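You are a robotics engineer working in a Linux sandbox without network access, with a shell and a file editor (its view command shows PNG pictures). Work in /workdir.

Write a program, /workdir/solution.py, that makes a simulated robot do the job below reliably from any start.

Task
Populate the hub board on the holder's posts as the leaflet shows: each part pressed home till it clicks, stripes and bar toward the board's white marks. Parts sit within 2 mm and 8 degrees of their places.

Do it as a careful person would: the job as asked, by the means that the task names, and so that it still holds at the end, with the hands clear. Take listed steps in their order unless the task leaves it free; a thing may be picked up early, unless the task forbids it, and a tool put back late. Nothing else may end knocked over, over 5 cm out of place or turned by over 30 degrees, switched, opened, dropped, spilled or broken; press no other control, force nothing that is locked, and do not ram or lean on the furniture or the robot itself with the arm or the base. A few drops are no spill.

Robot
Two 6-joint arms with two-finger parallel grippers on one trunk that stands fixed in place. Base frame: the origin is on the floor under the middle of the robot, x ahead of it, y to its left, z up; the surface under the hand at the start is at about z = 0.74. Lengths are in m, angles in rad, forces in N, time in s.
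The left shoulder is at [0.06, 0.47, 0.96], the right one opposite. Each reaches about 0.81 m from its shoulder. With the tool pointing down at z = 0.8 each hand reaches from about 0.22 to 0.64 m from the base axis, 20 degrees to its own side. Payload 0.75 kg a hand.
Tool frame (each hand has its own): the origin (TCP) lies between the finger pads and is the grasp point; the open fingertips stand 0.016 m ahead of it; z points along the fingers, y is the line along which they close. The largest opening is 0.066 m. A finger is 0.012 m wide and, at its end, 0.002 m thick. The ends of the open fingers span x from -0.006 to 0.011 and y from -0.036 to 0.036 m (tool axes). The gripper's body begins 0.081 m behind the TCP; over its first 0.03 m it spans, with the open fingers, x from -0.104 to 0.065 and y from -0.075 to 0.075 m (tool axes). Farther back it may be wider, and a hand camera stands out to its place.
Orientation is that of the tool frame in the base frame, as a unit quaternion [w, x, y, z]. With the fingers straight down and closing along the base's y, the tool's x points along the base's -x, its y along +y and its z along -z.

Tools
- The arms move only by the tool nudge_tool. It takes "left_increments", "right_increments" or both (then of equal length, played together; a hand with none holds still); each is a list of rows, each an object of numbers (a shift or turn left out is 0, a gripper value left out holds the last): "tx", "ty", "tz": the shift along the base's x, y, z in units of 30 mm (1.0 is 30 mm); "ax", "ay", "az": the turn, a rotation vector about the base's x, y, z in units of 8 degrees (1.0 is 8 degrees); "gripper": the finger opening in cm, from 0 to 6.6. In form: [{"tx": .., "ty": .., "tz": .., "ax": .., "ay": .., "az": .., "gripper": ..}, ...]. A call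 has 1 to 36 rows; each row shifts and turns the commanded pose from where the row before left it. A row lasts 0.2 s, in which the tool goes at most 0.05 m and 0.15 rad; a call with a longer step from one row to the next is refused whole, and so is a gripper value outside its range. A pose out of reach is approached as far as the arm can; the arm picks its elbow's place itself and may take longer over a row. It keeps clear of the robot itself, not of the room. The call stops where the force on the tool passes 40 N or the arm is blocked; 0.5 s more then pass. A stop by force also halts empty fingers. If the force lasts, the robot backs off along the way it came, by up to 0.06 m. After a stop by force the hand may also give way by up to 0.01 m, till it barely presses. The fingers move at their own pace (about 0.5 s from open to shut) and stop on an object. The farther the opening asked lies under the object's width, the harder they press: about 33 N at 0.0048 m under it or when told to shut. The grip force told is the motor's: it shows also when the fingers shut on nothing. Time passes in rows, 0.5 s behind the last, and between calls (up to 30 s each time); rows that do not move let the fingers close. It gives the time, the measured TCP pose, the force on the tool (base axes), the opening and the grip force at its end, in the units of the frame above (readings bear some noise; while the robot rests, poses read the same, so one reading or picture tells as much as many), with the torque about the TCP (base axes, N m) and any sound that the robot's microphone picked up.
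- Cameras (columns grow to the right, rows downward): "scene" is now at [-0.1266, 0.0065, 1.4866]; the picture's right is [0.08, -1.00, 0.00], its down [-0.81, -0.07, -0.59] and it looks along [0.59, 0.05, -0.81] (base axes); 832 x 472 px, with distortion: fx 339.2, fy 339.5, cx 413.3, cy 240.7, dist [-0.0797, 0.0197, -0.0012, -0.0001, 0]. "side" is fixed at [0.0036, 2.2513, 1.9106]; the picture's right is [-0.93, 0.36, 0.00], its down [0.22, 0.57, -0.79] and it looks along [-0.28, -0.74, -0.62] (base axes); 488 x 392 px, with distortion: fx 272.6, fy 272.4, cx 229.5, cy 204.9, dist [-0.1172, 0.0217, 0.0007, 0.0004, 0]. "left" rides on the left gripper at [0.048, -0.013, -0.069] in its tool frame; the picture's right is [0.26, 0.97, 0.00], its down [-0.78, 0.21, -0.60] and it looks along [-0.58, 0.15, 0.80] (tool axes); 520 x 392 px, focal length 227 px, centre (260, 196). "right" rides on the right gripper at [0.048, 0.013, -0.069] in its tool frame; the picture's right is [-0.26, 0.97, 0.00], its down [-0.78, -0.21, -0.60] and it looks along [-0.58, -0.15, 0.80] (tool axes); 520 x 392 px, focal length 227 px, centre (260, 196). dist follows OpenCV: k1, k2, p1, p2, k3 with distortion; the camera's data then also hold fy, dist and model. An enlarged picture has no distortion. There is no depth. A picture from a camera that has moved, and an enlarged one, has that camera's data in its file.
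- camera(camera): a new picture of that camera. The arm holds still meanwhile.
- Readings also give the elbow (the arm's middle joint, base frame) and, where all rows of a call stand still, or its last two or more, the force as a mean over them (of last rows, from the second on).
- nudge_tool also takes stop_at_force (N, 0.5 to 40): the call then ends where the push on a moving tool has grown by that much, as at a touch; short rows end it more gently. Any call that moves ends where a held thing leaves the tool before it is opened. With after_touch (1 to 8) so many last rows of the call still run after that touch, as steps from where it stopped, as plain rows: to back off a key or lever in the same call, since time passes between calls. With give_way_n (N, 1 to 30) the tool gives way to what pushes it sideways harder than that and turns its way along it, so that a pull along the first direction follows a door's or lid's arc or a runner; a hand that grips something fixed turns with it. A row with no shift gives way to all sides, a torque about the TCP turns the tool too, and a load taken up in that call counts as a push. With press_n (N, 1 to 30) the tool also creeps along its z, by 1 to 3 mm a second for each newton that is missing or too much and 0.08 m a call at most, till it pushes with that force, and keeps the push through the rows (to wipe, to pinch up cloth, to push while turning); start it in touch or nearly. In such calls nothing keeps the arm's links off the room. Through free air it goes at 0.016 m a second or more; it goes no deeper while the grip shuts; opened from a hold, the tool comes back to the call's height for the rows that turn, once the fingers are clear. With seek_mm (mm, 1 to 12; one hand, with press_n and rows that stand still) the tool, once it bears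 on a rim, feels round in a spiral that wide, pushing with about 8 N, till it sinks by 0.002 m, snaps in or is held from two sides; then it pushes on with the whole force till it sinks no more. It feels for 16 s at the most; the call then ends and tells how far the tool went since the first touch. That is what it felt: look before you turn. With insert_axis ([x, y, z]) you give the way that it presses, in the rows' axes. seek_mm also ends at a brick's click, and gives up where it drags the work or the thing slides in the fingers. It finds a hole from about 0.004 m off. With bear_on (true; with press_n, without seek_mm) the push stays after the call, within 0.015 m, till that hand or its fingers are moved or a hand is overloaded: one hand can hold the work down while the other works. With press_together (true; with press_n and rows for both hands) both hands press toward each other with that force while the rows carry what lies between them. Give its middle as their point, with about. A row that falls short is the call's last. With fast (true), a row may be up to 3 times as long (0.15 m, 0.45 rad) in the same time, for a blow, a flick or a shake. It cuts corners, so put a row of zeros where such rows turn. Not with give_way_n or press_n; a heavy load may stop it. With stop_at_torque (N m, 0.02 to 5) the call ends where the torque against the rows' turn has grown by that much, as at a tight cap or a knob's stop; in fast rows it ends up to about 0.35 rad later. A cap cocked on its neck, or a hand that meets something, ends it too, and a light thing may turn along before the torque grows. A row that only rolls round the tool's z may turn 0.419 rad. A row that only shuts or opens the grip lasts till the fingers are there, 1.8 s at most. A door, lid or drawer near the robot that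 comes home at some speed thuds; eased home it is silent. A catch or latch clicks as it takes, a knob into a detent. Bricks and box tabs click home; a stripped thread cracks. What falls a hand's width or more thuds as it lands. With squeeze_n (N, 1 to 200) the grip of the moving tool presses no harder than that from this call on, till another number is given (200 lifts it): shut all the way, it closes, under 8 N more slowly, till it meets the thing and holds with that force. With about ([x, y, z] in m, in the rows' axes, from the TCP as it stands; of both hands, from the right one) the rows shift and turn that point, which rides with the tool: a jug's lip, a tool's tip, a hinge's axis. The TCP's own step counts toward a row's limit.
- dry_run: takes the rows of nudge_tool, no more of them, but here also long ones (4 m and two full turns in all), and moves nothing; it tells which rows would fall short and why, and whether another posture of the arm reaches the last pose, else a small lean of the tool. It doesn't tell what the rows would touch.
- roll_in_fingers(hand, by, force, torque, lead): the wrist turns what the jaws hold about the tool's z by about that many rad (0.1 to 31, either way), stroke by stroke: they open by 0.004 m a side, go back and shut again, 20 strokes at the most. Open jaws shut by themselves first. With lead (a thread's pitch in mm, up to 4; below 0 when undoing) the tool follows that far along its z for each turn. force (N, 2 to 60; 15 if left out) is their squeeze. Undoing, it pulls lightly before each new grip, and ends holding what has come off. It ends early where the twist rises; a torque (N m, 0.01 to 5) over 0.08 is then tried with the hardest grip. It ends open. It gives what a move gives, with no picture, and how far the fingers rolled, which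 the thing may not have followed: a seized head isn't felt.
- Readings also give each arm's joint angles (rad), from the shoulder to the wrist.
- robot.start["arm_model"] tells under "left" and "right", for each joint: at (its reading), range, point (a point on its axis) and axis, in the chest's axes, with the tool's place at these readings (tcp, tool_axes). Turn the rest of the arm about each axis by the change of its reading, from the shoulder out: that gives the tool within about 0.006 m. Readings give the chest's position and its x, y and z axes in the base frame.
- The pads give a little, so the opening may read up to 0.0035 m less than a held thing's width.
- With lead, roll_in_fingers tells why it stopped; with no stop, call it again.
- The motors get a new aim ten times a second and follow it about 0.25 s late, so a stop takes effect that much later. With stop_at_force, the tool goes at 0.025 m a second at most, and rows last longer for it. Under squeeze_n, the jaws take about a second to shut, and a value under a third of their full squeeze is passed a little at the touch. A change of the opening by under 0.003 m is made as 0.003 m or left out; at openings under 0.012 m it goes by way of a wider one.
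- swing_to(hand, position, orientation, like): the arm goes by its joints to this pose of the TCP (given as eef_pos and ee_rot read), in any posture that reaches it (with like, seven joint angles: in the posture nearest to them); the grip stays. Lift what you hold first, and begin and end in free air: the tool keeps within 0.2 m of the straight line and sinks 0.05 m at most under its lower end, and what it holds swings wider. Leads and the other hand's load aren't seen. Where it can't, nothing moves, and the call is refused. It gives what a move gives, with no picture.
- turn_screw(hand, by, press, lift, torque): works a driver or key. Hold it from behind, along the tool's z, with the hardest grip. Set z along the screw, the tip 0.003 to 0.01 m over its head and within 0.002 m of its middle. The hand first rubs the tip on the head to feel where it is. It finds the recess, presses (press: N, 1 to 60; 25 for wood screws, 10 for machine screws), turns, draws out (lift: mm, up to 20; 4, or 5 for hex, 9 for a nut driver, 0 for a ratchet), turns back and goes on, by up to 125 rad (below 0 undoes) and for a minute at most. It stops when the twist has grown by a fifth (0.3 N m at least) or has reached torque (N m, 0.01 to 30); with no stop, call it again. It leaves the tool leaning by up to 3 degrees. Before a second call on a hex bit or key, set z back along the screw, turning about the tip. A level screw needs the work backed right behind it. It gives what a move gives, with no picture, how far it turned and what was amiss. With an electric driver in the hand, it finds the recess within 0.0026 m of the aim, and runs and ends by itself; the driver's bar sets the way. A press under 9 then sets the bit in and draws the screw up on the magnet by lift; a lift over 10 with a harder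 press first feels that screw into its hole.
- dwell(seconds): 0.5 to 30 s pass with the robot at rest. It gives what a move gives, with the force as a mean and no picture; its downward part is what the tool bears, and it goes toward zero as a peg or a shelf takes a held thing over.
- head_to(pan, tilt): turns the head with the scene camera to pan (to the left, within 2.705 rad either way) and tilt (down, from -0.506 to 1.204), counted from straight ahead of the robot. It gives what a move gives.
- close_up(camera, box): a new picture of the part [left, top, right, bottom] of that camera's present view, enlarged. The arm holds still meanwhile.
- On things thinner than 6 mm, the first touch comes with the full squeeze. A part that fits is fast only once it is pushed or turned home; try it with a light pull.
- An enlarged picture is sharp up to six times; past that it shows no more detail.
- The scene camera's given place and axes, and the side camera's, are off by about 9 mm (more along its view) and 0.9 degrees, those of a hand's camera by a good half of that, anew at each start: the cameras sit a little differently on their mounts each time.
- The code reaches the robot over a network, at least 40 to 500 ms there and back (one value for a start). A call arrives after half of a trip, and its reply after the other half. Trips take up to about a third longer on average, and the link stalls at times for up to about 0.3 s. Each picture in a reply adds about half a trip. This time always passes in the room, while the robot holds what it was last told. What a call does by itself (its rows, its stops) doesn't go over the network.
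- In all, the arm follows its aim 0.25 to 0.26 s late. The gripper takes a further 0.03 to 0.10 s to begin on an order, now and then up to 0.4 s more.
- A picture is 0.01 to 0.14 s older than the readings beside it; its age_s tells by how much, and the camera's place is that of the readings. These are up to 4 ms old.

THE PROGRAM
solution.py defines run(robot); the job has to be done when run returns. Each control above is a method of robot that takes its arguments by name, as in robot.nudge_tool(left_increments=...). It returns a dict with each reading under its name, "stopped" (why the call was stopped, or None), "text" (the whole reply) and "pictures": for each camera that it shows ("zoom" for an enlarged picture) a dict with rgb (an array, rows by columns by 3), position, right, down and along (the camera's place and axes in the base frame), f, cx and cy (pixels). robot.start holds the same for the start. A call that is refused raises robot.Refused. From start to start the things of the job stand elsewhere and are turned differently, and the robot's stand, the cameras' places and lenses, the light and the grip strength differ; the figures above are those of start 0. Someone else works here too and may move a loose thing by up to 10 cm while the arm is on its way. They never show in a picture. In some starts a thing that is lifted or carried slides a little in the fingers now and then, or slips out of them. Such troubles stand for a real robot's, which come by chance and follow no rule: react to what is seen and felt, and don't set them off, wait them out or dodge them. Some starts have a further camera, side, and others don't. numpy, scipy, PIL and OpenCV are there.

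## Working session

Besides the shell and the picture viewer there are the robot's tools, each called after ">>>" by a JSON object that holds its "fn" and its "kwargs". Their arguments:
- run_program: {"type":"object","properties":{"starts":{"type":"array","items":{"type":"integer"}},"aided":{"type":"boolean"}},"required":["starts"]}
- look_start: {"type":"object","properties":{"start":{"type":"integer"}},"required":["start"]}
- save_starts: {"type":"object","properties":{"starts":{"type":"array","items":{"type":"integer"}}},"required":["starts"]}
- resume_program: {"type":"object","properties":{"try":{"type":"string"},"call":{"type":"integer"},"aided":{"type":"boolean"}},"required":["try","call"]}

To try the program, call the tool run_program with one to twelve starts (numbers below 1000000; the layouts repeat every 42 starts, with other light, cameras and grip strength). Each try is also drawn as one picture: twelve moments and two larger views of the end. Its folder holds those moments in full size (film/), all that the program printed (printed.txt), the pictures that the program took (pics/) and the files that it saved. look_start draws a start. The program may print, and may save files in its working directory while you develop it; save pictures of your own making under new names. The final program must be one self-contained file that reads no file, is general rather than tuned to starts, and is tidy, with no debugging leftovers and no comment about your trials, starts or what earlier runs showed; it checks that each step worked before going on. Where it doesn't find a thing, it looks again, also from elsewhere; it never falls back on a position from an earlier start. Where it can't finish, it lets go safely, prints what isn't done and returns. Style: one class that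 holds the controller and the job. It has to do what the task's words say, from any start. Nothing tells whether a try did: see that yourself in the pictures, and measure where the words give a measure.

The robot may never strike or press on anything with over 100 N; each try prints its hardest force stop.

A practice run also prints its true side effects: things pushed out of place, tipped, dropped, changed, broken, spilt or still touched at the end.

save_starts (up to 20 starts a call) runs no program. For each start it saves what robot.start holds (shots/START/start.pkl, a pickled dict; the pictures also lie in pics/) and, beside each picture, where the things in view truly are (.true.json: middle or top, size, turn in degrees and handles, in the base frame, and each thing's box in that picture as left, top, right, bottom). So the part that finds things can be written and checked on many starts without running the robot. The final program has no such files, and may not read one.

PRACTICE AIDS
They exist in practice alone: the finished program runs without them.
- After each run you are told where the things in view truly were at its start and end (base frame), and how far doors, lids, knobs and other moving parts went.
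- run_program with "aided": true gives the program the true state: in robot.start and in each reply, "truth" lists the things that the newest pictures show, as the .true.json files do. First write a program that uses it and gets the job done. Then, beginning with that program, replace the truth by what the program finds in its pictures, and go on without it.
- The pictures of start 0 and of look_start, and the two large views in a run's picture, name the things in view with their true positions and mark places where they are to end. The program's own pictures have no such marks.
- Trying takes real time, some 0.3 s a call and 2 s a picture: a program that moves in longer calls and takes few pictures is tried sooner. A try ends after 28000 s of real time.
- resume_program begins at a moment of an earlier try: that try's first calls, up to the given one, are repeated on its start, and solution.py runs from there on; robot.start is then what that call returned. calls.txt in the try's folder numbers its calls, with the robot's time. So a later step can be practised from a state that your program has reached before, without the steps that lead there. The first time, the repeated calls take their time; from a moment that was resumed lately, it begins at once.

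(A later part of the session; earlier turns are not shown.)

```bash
        family = subset(family, keep(family))
        family.hold = family.hold @ spin(EZ, quarter * np.pi / 2 - angle)
        sets.append(family)
    return joined(sets)


def squeeze_angles(kind, count=24):
    count = count if PARTS[kind].round else 4
    return np.arange(count) * 2 * np.pi / count


def upright_holds(kind):
    """The holds from above that suit pressing a part home."""
    return square_holds(kind, squeeze_angles(kind), lambda holds: (holds.hold[:, 2, 2] < -.45) & (holds.aside < 2) & (
        np.arange(len(holds.cost)) % (3 if PARTS[kind].round else 1) == 0))


def picking_holds(kind, T):
    """The square holds by which a part at this pose can be taken from above."""
    angles = squeeze_angles(kind, 12)
    if PARTS[kind].round and abs(T[2, 2]) < .95:
        angles = np.arctan2(T[2, 1], T[2, 0]) + np.array([-1, 1]) * np.pi / 2
    holds = square_holds(kind, angles)
    tools = T @ inverse(holds.hold)
    return with_cost(holds, np.where((tools[:, 2, 2] < -.45) & (np.abs(tools[:, 2, 1]) < .6), 4 * tools[:, 2, 1] ** 2, np.inf))


def level_tools(headings, pitches):
    """Orientations of the tool with the fingers side by side, leaning by each pitch toward each heading."""
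    angle, pitch = grid(headings, pitches)
    return spin(EZ, angle) @ frame(-EZ, -EX) @ spin(EY, pitch)


def rough_holds(kind, T):
    """Holds from any side, good enough only for moving a part elsewhere."""
    tools = level_tools(np.arange(24) * np.pi / 12, np.radians(np.arange(-60, 61, 10)))
    points = apply(T, hull_points(kind))
    across, up = grid(np.arange(-4, 4.1, 2), (1., 2., 3.5, 6.))
    side = apply(inverse(tools), points)[..., 1]
    centre = apply(T, PARTS[kind].size[2] / 2 * EZ)
    centre = centre + tools[:, :3, 1] * ((side.max(1) + side.min(1)) / 2 - tools[:, :3, 1] @ centre)[:, None]
    centre[:, 2] = points[:, 2].min() + np.abs(tools[:, 2, 0]) * (TIP_HIGH - TIP_LOW) / 2
    places = centre[:, None] + across[:, None] * np.cross(tools[:, None, :3, 1], EZ) + up[:, None] * EZ
    holds = inverse(shift(places) @ tools[:, None] @ shift(-TIP)).reshape(-1, 4, 4) @ T
    skew = 1 - np.abs(holds[:, 1, :3]).max(1)
    return with_cost(hold_set(holds, np.ceil(width_in(kind, holds) / 2) * 2, 3 + 8 * skew), bite_cost(kind, holds))


def crossing_cost(hold, width, others):
    """What it costs one hand to take a part by each of the other holds while the second has this hold of it."""
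    T = hold @ inverse(others.hold)
    balls = BALLS[2:, :3], BALLS[2:, 3]
    room = np.where(T[:, 2, 2] < .2, gap_between(balls, (apply(T, balls[0]), balls[1])) - 5, -1)
    for other_width in np.unique(others.width):
        live = np.flatnonzero((others.width == other_width) & (room > 0))
        for D, a, b in ((T[live], width, other_width), (inverse(T[live]), other_width, width)):
            skin = apply(D.astype(np.float32), finger_skin(b - 1, 7.).astype(np.float32))
            room[live] = np.minimum(room[live], distance_to(finger_solids(a - 1, 7.), skin).min(-1))
    return np.where(room > .9, 3 * np.maximum(1 - room / 3.5, 0) ** 2, np.inf)


def hold_guesses(kind, gap):
    """Holds, centred between the fingertips, that agree with the opening that the fingers came to."""
    pitch, angle = grid(np.radians(np.arange(0, 360, 6)), squeeze_angles(kind, 18))
    holds = shift(TIP) @ inverse(spin(EZ, angle) @ frame(-EZ, EY, PARTS[kind].size[2] / 2 * EZ) @ spin(EY, pitch))
    misfit = np.abs(width_in(kind, holds) - 1 - gap)
    return holds[misfit < misfit.min() + 1.5]
E
cat > src/e_job.py <<'E'


# ---------------------------------------------------------------- the job

PARK = {hand: backward(hand, frame(-EZ, -EX, [280, 370 * SIDE[hand], 960])) for hand in HANDS}
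ROW_KEYS, ROW_UNITS = ('tx', 'ty', 'tz', 'ax', 'ay', 'az'), np.repeat([30, np.radians(8)], 3)
LEAST_STEP = np.array([2, 5, 3, 3, 3, 3]) * 1e-3
PLATE_TOPS = {'left foam': FOAM_TOP, 'right foam': FOAM_TOP, 'board on risers': BOARD_ON_RISERS}
KIT_PLACES = {name: shift([*FOAM_PLACE.get(name, BOARD_START), top - MAT_TOP]) for name, top in PLATE_TOPS.items()}
SURVEY_SIZE, SURVEY_ROWS = (860, 440), (-200, 188)
HANDOVER_COST, RELAY_COST = 3., 7.


def doubt(turns, shifts, axes=np.eye(4)):
    """A covariance from the spreads of the turns about, and the shifts along, some axes."""
    R = np.kron(np.eye(2), axes[:3, :3])
    return R * np.r_[turns * np.ones(3), shifts * np.ones(3)] ** 2 @ R.T


class HubAssembler:
    """Controls both arms and does the job. A step that goes wrong raises RuntimeError and is tried anew."""

    def __init__(self, robot):
        self.robot, self.random = robot, np.random.default_rng(1)
        self.arms = {hand: Record(calibration=np.zeros(18), fingers=np.eye(4), part=None, bias=ORIGIN) for hand in HANDS}
        self.plates, self.loose, self.clutter, self.filled = {}, [], [], ()
        self.margin = 30
        self.read(robot.start)
        for hand in HANDS:
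            self.forget_command(hand)
        self.map_room()

    # ------------------------------------------------------------ readings and kinematics

    def read(self, reply):
        self.reply = reply
        for hand, arm in self.arms.items():
            rotation = Rotation.from_quat(np.roll(reply[f'{hand}_ee_rot'], -1)).as_matrix()
            T = pose(rotation, 1000 * np.array(reply[f'{hand}_eef_pos']))
            arm.q = sharpen(hand, np.delete(reply[f'{hand}_joint angles'], 2), 3e-4, T, 6e-4)
            arm.gap, arm.force = 1000 * reply[f'{hand}_finger_gap'], np.array(reply[f'{hand}_force'])

    def tool(self, hand, q=None):
        """The true pose of the tool."""
        arm = self.arms[hand]
        offsets, stand, _ = corrections(hand, arm.calibration)
        return stand @ forward(hand, (arm.q if q is None else q) + offsets) @ arm.fingers

    def solve(self, hand, T):
        """The joint readings at which the tool truly has this pose."""
        arm = self.arms[hand]
        offsets, stand, _ = corrections(hand, arm.calibration)
        return backward(hand, inverse(stand) @ T @ inverse(arm.fingers)) - offsets

    def mount(self, hand):
        arm = self.arms[hand]
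        return inverse(arm.fingers) @ corrections(hand, arm.calibration)[2]

    def apart(self, hand, q, other_q=None):
        """The distance from the other arm at these joint angles."""
        other_q = self.arms[OTHER[hand]].q if other_q is None else other_q
        return gap_between(*(arm_balls(h, joints + self.arms[h].calibration[:6])
                             for h, joints in ((hand, q), (OTHER[hand], other_q))))

    # ------------------------------------------------------------ motion

    def forget_command(self, hand):
        arm = self.arms[hand]
        arm.aim, arm.command = arm.q, forward(hand, arm.q)[:3, 3]

    def send(self, hand, aims=(), gap=None, rest=0):
        """Command an arm through these joint angles, then let some rows pass."""
        arm = self.arms[hand]
        aims = np.vstack([arm.aim, *aims])
        T = forward(hand, aims)
        T[0, :3, 3] = arm.command
        rows = [dict(zip(ROW_KEYS, (np.r_[b[:3, 3] - a[:3, 3], twist(b @ inverse(a))] / ROW_UNITS).tolist()))
                for a, b in zip(T, T[1:])] + [{} for _ in range(rest)]
        if gap is not None:
            rows[0]['gripper'] = float(np.clip(gap, 0, 66)) / 10
        for first in range(0, len(rows), 36):
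            self.read(self.robot.nudge_tool(**{f'{hand}_increments': rows[first:first + 36]}))
            if self.reply['stopped'] or 'out of reach' in self.reply['text']:
                self.forget_command(hand)
                raise RuntimeError(f"the {hand} arm fell short: {self.reply['stopped'] or 'out of reach'}")
        arm.aim, arm.command = aims[-1], T[-1, :3, 3]

    def follow(self, hand, legs, pace=36., gap=None, free=True):
        """Move along paths of joint angles, aiming beyond each joint by what its friction holds it back."""
        arm = self.arms[hand]
        q, slack, aims = arm.q, np.clip(arm.aim - arm.q, SLACK_LOW, SLACK_HIGH), []
        for step in np.vstack([eased(hand, np.array(leg), pace) for leg in legs]):
            q, slack = step, np.clip(slack + 12 * (step - q), SLACK_LOW, SLACK_HIGH)
            aims.append(q + slack)
        self.send(hand, aims, gap)
        if free:
            arm.aim = arm.q + slack

    def straight(self, hand, start, end):
        """Joint angles along the straight way of the fingertips between two poses."""
        t = np.linspace(0, 1, 9)[:, None]
        a, b = apply(start, TIP), apply(end, TIP)
        return self.solve(hand, shift(t * (b - a)) @ about(turn(t * twist(end @ inverse(start))), a) @ start)

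    def withdraw(self, hand, way):
        """Leave a tight place along a straight way, slowly at first."""
        T = self.tool(hand)
        poses = [T, shift(5 * unit(way)) @ T, shift(way) @ T]
        self.follow(hand, [self.straight(hand, a, b) for a, b in zip(poses, poses[1:])], 9.)

    def come_in(self, hand, T, way, free=True):
        """Back off and come in to a pose along a way, so that friction acts on each joint as it did before."""
        arm = self.arms[hand]
        q, back = self.solve(hand, shift([arm.bias, arm.bias - way]) @ T)
        back = q - np.where(q < back, -1, 1) * np.maximum(np.abs(q - back), LEAST_STEP)
        self.follow(hand, [[arm.q, back], [back, q]], 6., free=free)

    def settle(self, hand, T, way, tolerance):
        """Come in to a pose until the fingertips are there within the tolerance, learning from each miss."""
        arm = self.arms[hand]
        for attempt in range(9):
            self.come_in(hand, T, way)
            error = apply(T, TIP) - apply(self.tool(hand), TIP)
            arm.bias = arm.bias + error * (.8 if norm(error) > 2.5 else .45)
            if norm(error * [1, 1, 1.4]) < tolerance * (1 + .12 * attempt):
                return
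        raise RuntimeError(f'the {hand} hand does not get to its place')

    def grip(self, hand, gap):
        """Move the fingers, with the arm's pull against its own friction taken off."""
        self.send(hand, [self.arms[hand].q], gap, rest=3)

    def lowest(self, hand, q):
        return apply(self.tool(hand, q), OUTLINE)[..., 2].min(-1) - self.margin

    def route(self, hand, start, goal):
        """Legs that lead up, across and down to the goal, clear of the room and of the other arm; or None."""
        up, down = (self.straight(hand, T, shift(max(SAFE_HEIGHT - self.lowest(hand, q), 0) * EZ) @ T)
                    for q, T in ((start, self.tool(hand, start)), (goal, self.tool(hand, goal))))
        up[0], down[0] = start, goal
        t = np.linspace(0, 1, 41)
        for hump in (0, 60, 140):
            swing = np.linspace(up[-1], down[-1], len(t))
            for _ in range(5):
                lack = np.maximum(SAFE_HEIGHT + hump * np.sin(np.pi * t) - self.lowest(hand, swing),
                                  15 * np.sin(np.pi * t) - over_platform(hand, swing))
                swing[1:-1, 1] -= np.maximum(lack[1:-1], 0) / 550
            legs = [up, swing, down[::-1]]
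            if (self.apart(hand, np.vstack(legs)).min() >= min(8 + self.margin, self.apart(hand, start) - 2)
                    and headroom(self.reliefs[12], self.tool(hand, swing[3:-3]), BODY_SKIN).min() > 0):
                return [leg for leg in legs if np.abs(leg[-1] - leg[0]).max() > 1e-3] or [swing]
        return None

    def way_to(self, hand, goal):
        """A route to the goal, if need be by way of the parking place; or None."""
        legs = self.route(hand, self.arms[hand].q, goal)
        if legs is None:
            first, second = self.route(hand, self.arms[hand].q, PARK[hand]), self.route(hand, PARK[hand], goal)
            legs = first and second and first + second
        return legs

    def travel(self, hand, goal, gap=None, may_park=True):
        """Go to these joint angles; the other arm is parked if it is in the way."""
        legs = self.route(hand, self.arms[hand].q, goal)
        if legs is None:
            if may_park:
                self.park(OTHER[hand])
            legs = self.way_to(hand, goal)
        if legs is None:
            raise RuntimeError(f'no way for the {hand} arm')
        self.arms[hand].bias = ORIGIN
        self.follow(hand, legs, gap=gap)

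    def park(self, hand):
        q = self.arms[hand].q
        if np.abs(q - PARK[hand]).max() > .1:
            legs = self.route(hand, q, PARK[hand])
            if legs is None:
                T = self.tool(hand)
                back = self.straight(hand, T, shift(40 * EZ - 50 * T[:3, 2]) @ T)
                legs = [back] + (self.route(hand, back[-1], PARK[hand]) or [[back[-1], PARK[hand]]])
            self.follow(hand, legs)

    # ------------------------------------------------------------ the room

    def map_room(self, without=None):
        """Draw the ground, and reliefs with margins of some mm, from all that is known to be on the table."""
        ground = np.full(RELIEF_SIZE, TABLE, np.float32)
        for name, size in (('mat', MAT_SIZE), ('left foam', FOAM_SIZE), ('right foam', FOAM_SIZE), ('holder', HOLDER_SIZE)):
            if name in self.plates:
                raise_relief(ground, footprint(self.plates[name], size), self.plates[name][2, 3])
        relief, things = ground.copy(), [(points, TABLE + 70) for points in self.clutter]
        if 'mat' in self.plates:
            mat = self.plates['mat']
            things += [(footprint(mat @ shift([0, 290 + step, 0]), (520, 200)), 790 + 2.5 * step) for step in range(0, 130, 20)]
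            things += [(footprint(mat @ KIT_PLACES['board on risers'], BOARD_SIZE), BOARD_ON_RISERS - 1)]
        if 'board' in self.plates:
            board = self.plates['board']
            things += [(footprint(board, BOARD_SIZE), board[2, 3] + 1.5)]
            things += [(footprint(board @ shift(post), (4, 4)), board[2, 3] + 5) for post in POSTS]
            things += [(footprint(board @ shift([x, y, 0]), (2 * a, 2 * b)), board[2, 3] + top)
                       for x, y, _, top, a, b in board_model().solids]
        parts = [(part.kind, part.pose) for part in self.loose if part is not without]
        for kind, T in parts + [(seat[0], self.plates['board'] @ seat_pose(seat)) for seat in self.filled]:
            points = apply(T, hull_points(kind))
            things.append((points, points[:, 2].max() + 1.5))
        for points, height in things:
            raise_relief(relief, points, height)
        self.ground, self.reliefs = ground, {margin: widened(relief, margin) for margin in (0, 1, 2, 3, 12)}

    def rate(self, hand, holds, T):
        """The holds that a hand can have of a thing at the poses T, with their costs and the fingers' travel."""
        tools = T @ inverse(holds.hold)
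        holds = with_cost(holds, strain(hand, self.solve(hand, tools)) + 1.5 * (1 + tools[:, 2, 2]), tool=tools)
        cost, travel = np.full(len(holds.cost), np.inf), np.zeros(len(holds.cost))
        for width in np.unique(holds.width):
            live = np.flatnonzero(holds.width == width)
            for opening, margin, price in FINGER_ROOM:
                live = live[headroom(self.reliefs[margin], holds.tool[live], finger_skin(width - 1, opening + 1)) > TIP_CLEARANCE]
                cost[live], travel[live] = price, opening
        holds = with_cost(holds, cost, travel=travel)
        room = headroom(self.reliefs[12], holds.tool, BODY_SKIN)
        return with_cost(holds, np.where(room > 2, np.maximum(1 - room / 10, 0), np.inf))

    # ------------------------------------------------------------ pictures

    def picture(self, camera, point=None, span=None):
        """A picture, enlarged so that it spans some mm round a point if one is given."""
        if point is None:
            data = self.robot.camera(camera=camera)['pictures'][camera]
        else:
            lens = self.head if camera == 'scene' else self.lens(camera)
            extent = span * lens.K[0, 0] / max(apply(inverse(lens.camera), point)[2], 1) / lens.size[1]
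            half = lens.size / 2 * np.clip(extent, 1 / 6, 1)
            centre = np.clip(project(lens, point), half, lens.size - half)
            data = self.robot.close_up(camera=camera, box=np.r_[centre - half, centre + half].tolist())['pictures']['zoom']
        picture = Record(
            rgb=data['rgb'], size=np.array(data['rgb'].shape[1::-1]), screens=[],
            K=np.array([[data['f'], 0, data['cx'] - .5], [0, data['f'], data['cy'] - .5], [0, 0, 1]]),
            camera=frame(data['along'], data['right'], 1000 * np.array(data['position'])))
        if camera in HANDS:
            arm = self.arms[camera]
            arm.q = picture.q = sharpen(camera, arm.q, 2e-3, picture.camera @ inverse(CAMERA[camera]), 1e-4)
            picture.camera, picture.screens = self.lens(camera).camera, self.screens(HANDS)
        return picture

    def lens(self, hand):
        return Record(camera=self.tool(hand) @ self.mount(hand), size=PICTURE,
                      K=np.array([[FOCAL, 0, PICTURE[0] / 2], [0, FOCAL, PICTURE[1] / 2], [0, 0, 1]]))

    def screens(self, hands):
        return [solid for hand in hands for solid in placed(self.tool(hand), finger_solids(self.arms[hand].gap))]

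    def vantages(self, hand, point, distances, elevations):
        """Joint angles and camera places, the present ones if they do, from which a hand sees a point."""
        azimuth, elevation, distance, roll = grid(np.arange(24) * np.pi / 12, elevations, distances, np.arange(8) * np.pi / 4)
        way = direction(azimuth, elevation)
        eyes = point + distance[:, None] * way
        tools = frame(-way, direction(azimuth + np.pi / 2), eyes) @ spin(EZ, roll) @ spin(EX, -.4) @ inverse(self.mount(hand))
        q = self.solve(hand, tools)
        keep = np.flatnonzero(strain(hand, q) < 2)
        keep = keep[(headroom(self.reliefs[12], tools[keep], OUTLINE) > 8) & (self.lowest(hand, q[keep]) > SAFE_HEIGHT - 25)]
        q, eyes, lens = q[keep], eyes[keep], self.lens(hand)
        way = lens.camera[:3, 3] - point
        if ((np.abs(project(lens, point) - (260, 90)) < (150, 45)).all() and way @ lens.camera[:3, 2] < 0
                and .7 * min(distances) < norm(way) < 1.15 * max(distances) and unit(way)[2] > np.sin(min(elevations))):
            q, eyes = np.vstack([q, self.arms[hand].q]), np.vstack([eyes, point + way])
        return q, eyes

    def effort(self, hand, q):
        travel = np.abs((q - self.arms[hand].q) * [2, 2, 2, 1, 1, 1]).max(1)
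        return .5 * travel + .4 * (travel > 0) + strain(hand, q)

    def blocked(self, eyes, points):
        """The share of some points that things on the table hide from each eye."""
        rays = unit(eyes[:, None] - points)[:, :, None] * np.arange(12, 70, 2.)[:, None] + points[:, None]
        return (rays[..., 2] < height_at(self.reliefs[0], rays) - 1.5).any(-1).mean(-1)

    def look(self, point, span, earlier=(), distances=(140, 200), elevations=(.75, 1., 1.3)):
        """A picture of a point by the handiest free hand, from another side than the earlier pictures."""
        choices = []
        for hand in HANDS:
            if self.arms[hand].part is None:
                q, eyes = self.vantages(hand, point, distances, elevations)
                cost = self.effort(hand, q) + norm(eyes - point) / 150 + 3 * self.blocked(eyes, point + 2 * np.eye(3))
                cost += 2 * (self.apart(hand, q) < 15)
                for picture in earlier:
                    cost += 12 * np.maximum(unit(eyes - point) @ unit(picture.camera[:3, 3] - point) - .68, 0)
                choices += [(cost.min(), hand, q[cost.argmin()])] if len(q) else []
        if not choices:
            raise RuntimeError('a place cannot be looked at')
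        _, hand, q = min(choices, key=lambda choice: choice[0])
        if np.any(q != self.arms[hand].q) or self.arms[hand].gap < 60:
            self.travel(hand, q, 66)
        self.clear_sight(hand, point)
        return self.picture(hand, point, span)

    def clear_sight(self, hand, point):
        """Park the other hand if it is between this one's camera and a point."""
        ray = np.linspace(self.lens(hand).camera[:3, 3], point, 12), np.linspace(0, 12, 12)
        if gap_between(arm_balls(OTHER[hand], self.arms[OTHER[hand]].q), ray) < 0:
            self.park(OTHER[hand])

    def overview(self):
        """An enlarged picture of the table from the head, with both hands out of the way."""
        for hand in sorted(HANDS, key=lambda hand: -SIDE[hand] * self.tool(hand)[1, 3]):
            self.park(hand)
        self.read(self.robot.head_to(pan=0., tilt=.85))
        self.head = self.picture('scene')
        mat = self.plates.get('mat', shift([450, 0, MAT_TOP]) @ spin(EZ, -np.pi / 2))
        picture = self.picture('scene', mat[:3, 3], 490 if 'mat' in self.plates else 560)
        corners = find_corners(picture, 'mat', MAT_SIZE, mat)
        if corners is not None and 'mat' in self.plates:
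            picture.camera = camera_by_corners(picture, corners, footprint(mat, MAT_SIZE))
        elif corners is not None:
            self.plates['mat'] = plate_pose(corners)
        return picture

    # ------------------------------------------------------------ calibration

    def calibrate(self):
        """Find the kit, and the errors of both arms and their cameras."""
        self.plates, self.margin, sights = {}, 30, []
        self.overview()
        if 'mat' not in self.plates:
            raise RuntimeError('the mat is not in sight')
        self.plates.update({name: self.plates['mat'] @ place for name, place in KIT_PLACES.items()})
        self.map_room()
        for hand in HANDS:
            self.sight_plates(hand, sights)
            self.park(hand)
            self.fit_fingers(hand)
        left, right = (self.plates[name] @ inverse(KIT_PLACES[name]) for name in FOAM_PLACE)
        self.plates['mat'] = frame(EZ, left[:3, 0] + right[:3, 0], np.r_[(left + right)[:2, 3] / 2, MAT_TOP])
        self.plates['holder'] = self.plates['mat'] @ shift([*HOLDER_PLACE, HOLDER_TOP - MAT_TOP])
        self.plates['board'], self.margin = self.plates['board on risers'], 0
        self.map_room()

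    def sight_information(self, hand, q, point):
        """What a sight of a plate at this point tells about the calibration, for each of these postures."""
        steps = np.vstack([np.zeros(18), np.diag(CALIBRATION_SPREAD) / 100])
        seen = inverse(camera_pose(hand, q[:, None], self.arms[hand].calibration + steps)) @ shift(point)
        J = 100 * np.concatenate([(seen[:, 1:, :3, 3] - seen[:, :1, :3, 3]) / .3,
                                  twist(inverse(seen[:, :1]) @ seen[:, 1:]) / .003], -1)
        return J @ J.transpose(0, 2, 1)

    def sight_plates(self, hand, sights, count=12):
        """Look at the plates' holes from the postures that tell most about the arm's errors."""
        known, misses = np.eye(18), dict.fromkeys(PLATE_TOPS, 0)
        while sum(sight.hand == hand for sight in sights) < count:
            if sum(misses.values()) > count:
                raise RuntimeError(f'the {hand} camera does not make out the holes')
            choices = []
            for name in PLATE_TOPS:
                point = self.plates[name][:3, 3]
                q = self.vantages(hand, point, (170, 230), (.7, 1., 1.35))[0][:-1:3]
                if len(q):
                    information = self.sight_information(hand, q, point)
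                    gain = np.linalg.slogdet(known + information)[1] - .8 * self.effort(hand, q) - 3 * misses[name]
                    choices.append((gain.max(), name, q[gain.argmax()], information[gain.argmax()]))
            _, name, q, information = max(choices, key=lambda choice: choice[0])
            self.travel(hand, q, 66)
            picture = self.picture(hand, self.plates[name][:3, 3], 150)
            found = find_holes(picture, HOLES[name], self.plates[name])
            if found:
                sights.append(Record(hand=hand, name=name, q=picture.q, seen=inverse(found.camera) @ shift(found.centre),
                                     centre=found.centre))
                known = known + information
                self.fit_calibration(sights)
            else:
                known, misses[name] = known + information / 50, misses[name] + 1

    def fit_calibration(self, sights):
        """Fit both arms' errors and the plates' places to all sights."""
        names = list(PLATE_TOPS)
        rough = self.plates['mat'] @ np.array(list(KIT_PLACES.values()))
        spread = np.r_[CALIBRATION_SPREAD, CALIBRATION_SPREAD, np.tile([25, 25, .2, .05], len(names))]

        def plates(x):
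            x = x[36:].reshape(-1, 4)
            return rough @ shift(x[:, :3]) @ spin(EZ, x[:, 3])

        def misfit(scaled):
            x, errors = scaled * spread, [scaled / 3]
            for i, hand in enumerate(HANDS):
                own = [sight for sight in sights if sight.hand == hand]
                if own:
                    seen = camera_pose(hand, np.array([s.q for s in own]), x[18 * i:18 * i + 18]) @ [s.seen for s in own]
                    D = inverse(plates(x)[[names.index(s.name) for s in own]] @ shift([s.centre for s in own])) @ seen
                    errors += [D[:, :3, 3].ravel() / .9, twist(D).ravel() / .009]
            return np.concatenate(errors)

        start = least_squares(misfit, np.zeros(len(spread)), max_nfev=3).x
        x = least_squares(misfit, start, loss='soft_l1', max_nfev=8).x * spread
        self.plates.update(zip(names, plates(x)))
        for i, hand in enumerate(HANDS):
            self.arms[hand].calibration = x[18 * i:18 * i + 18]

    def fit_fingers(self, hand):
        """Find where exactly a hand's camera sees its own fingertips."""
        arm = self.arms[hand]
        for gap in (24, 12):
            self.grip(hand, gap)
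            picture = self.picture(hand, apply(self.tool(hand), TIP), 34)
            picture.screens, T = self.screens([hand]), self.tool(hand)
            view, model = view_of(picture, apply(T, TIP), 22, .02), finger_model(arm.gap)
            fit = refine(model, T[None], [view], doubt=doubt(.005, .6))[0]
            if fit.share > .3:
                arm.fingers = arm.fingers @ inverse(T) @ fit.pose
E
./build.sh; cat > tmp/t4.py <<'E'
import sys,glob; sys.path.insert(0,'/workdir/dev')
from dbg import *
ims=[]
for n in (88,90,71,73):
    p=pickle.load(open(f'runs/034_start24/p{n:04d}.pkl','rb')); T=p.tool; v=view_of(p,apply(T,TIP),22,.02); m=finger_model(p.gap)
    f=refine(m,T[None],[v],doubt=doubt(.005,.6))[0]; D=inverse(T)@f.pose; print(n,p.gap,'%.2f'%f.share,apply(D,TIP)-TIP,twist(D)*1e3); ims.append(overlay(v,[(m,f.pose)],1.5))
st=pickle.load(open('runs/034_start24/ck_0065_cal.pkl','rb'))[1]; mat=st['plates']['right foam']@inverse(KIT_PLACES['right foam'])
V=[]
for n in (67,84):
    p=pickle.load(open(f'runs/034_start24/p{n:04d}.pkl','rb')); H=mat@shift([0,30,3]); V.append(view_of(p,H[:3,3],110,.1))
f=refine(holder_model(),H[None],V,(3,3,2,2,1,1,.6,.6),doubt=doubt([.002,.002,.05],[5,5,3]))[0]; print(f.share,(inverse(mat)@f.pose)[:3,3]); ims+=[overlay(v,[(holder_model(),f.pose)],1.5) for v in V]
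show(ims,3)
for s,kit in ((0,(441,-5)),(24,(491,-5)),(31,(491,95)),(7,(441,-105))):
    p=pickle.load(open(f'runs/034_start{s}/p0005.pkl','rb')); mat=shift([*kit,750])@spin(EZ,-np.pi/2)
    c=find_corners(p,'mat',MAT_SIZE,shift([450,0,750])@spin(EZ,-np.pi/2)); C0=p.camera; p.camera=camera_by_corners(p,c,footprint(mat,MAT_SIZE))
    print(s,(p.camera-C0)[:3,3],twist(p.camera@inverse(C0))*1e3,(find_corners(p,'mat',MAT_SIZE,mat)-footprint(mat,MAT_SIZE))[:,:2].ravel())
    b=find_corners(p,'yellow',BOARD_SIZE,mat@shift(15.6*EZ)); h=find_corners(p,'black',HOLDER_SIZE,mat@shift(3*EZ))
    print('   board',b is not None and (inverse(mat)@plate_pose(b))[:3,3],'holder',h is not None and (inverse(mat)@plate_pose(h))[:3,3])
E
python tmp/t4.py
```

```text
88 26.0 0.90 [-1.08 -0.12  0.32] [-0.77  2.75 -3.64]
90 10.0 0.86 [-1.31 -0.08  0.68] [ 1.27  2.03 -6.29]
71 26.0 0.53 [-1.08  0.31  0.15] [-2.28  1.95  4.75]
73 10.0 0.56 [-1.18  0.21  0.06] [0.14 1.04 5.62]
0.9085761062566218 [ 0.29 30.36  1.8 ]
0 [-11.83  -3.96  11.32] [  8.02  -4.32 -13.75] [ 0.   -0.85  0.    0.5  -0.66  0.5   0.67  1.86]
   board [-151.24   75.75   15.6 ] holder [-148.43  -71.55    3.  ]
24 [-8.68 -3.7  17.6 ] [-11.16  -6.19 -12.15] [-0.66  0.45  0.66 -0.45  0.82  0.45 -1.82 -0.44]
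   board [-151.    75.    15.6] holder [ 0. 29.  3.]
31 [-6.7  -2.34  5.76] [  3.68 -12.23  12.52] [-0.5   0.05 -0.5   0.5  -0.66  0.5   0.66  0.95]
   board [-151.75   76.     15.6 ] holder [ 0.25 29.5   3.  ]
7 [-2.35  5.83 18.96] [ 0.27 -1.15  8.96] [ 0.5   0.    0.5   0.45  0.5  -0.45  0.5   0.  ]
   board [-151.75   76.5    15.6 ] holder [-0.25 30.    3.  ]
```

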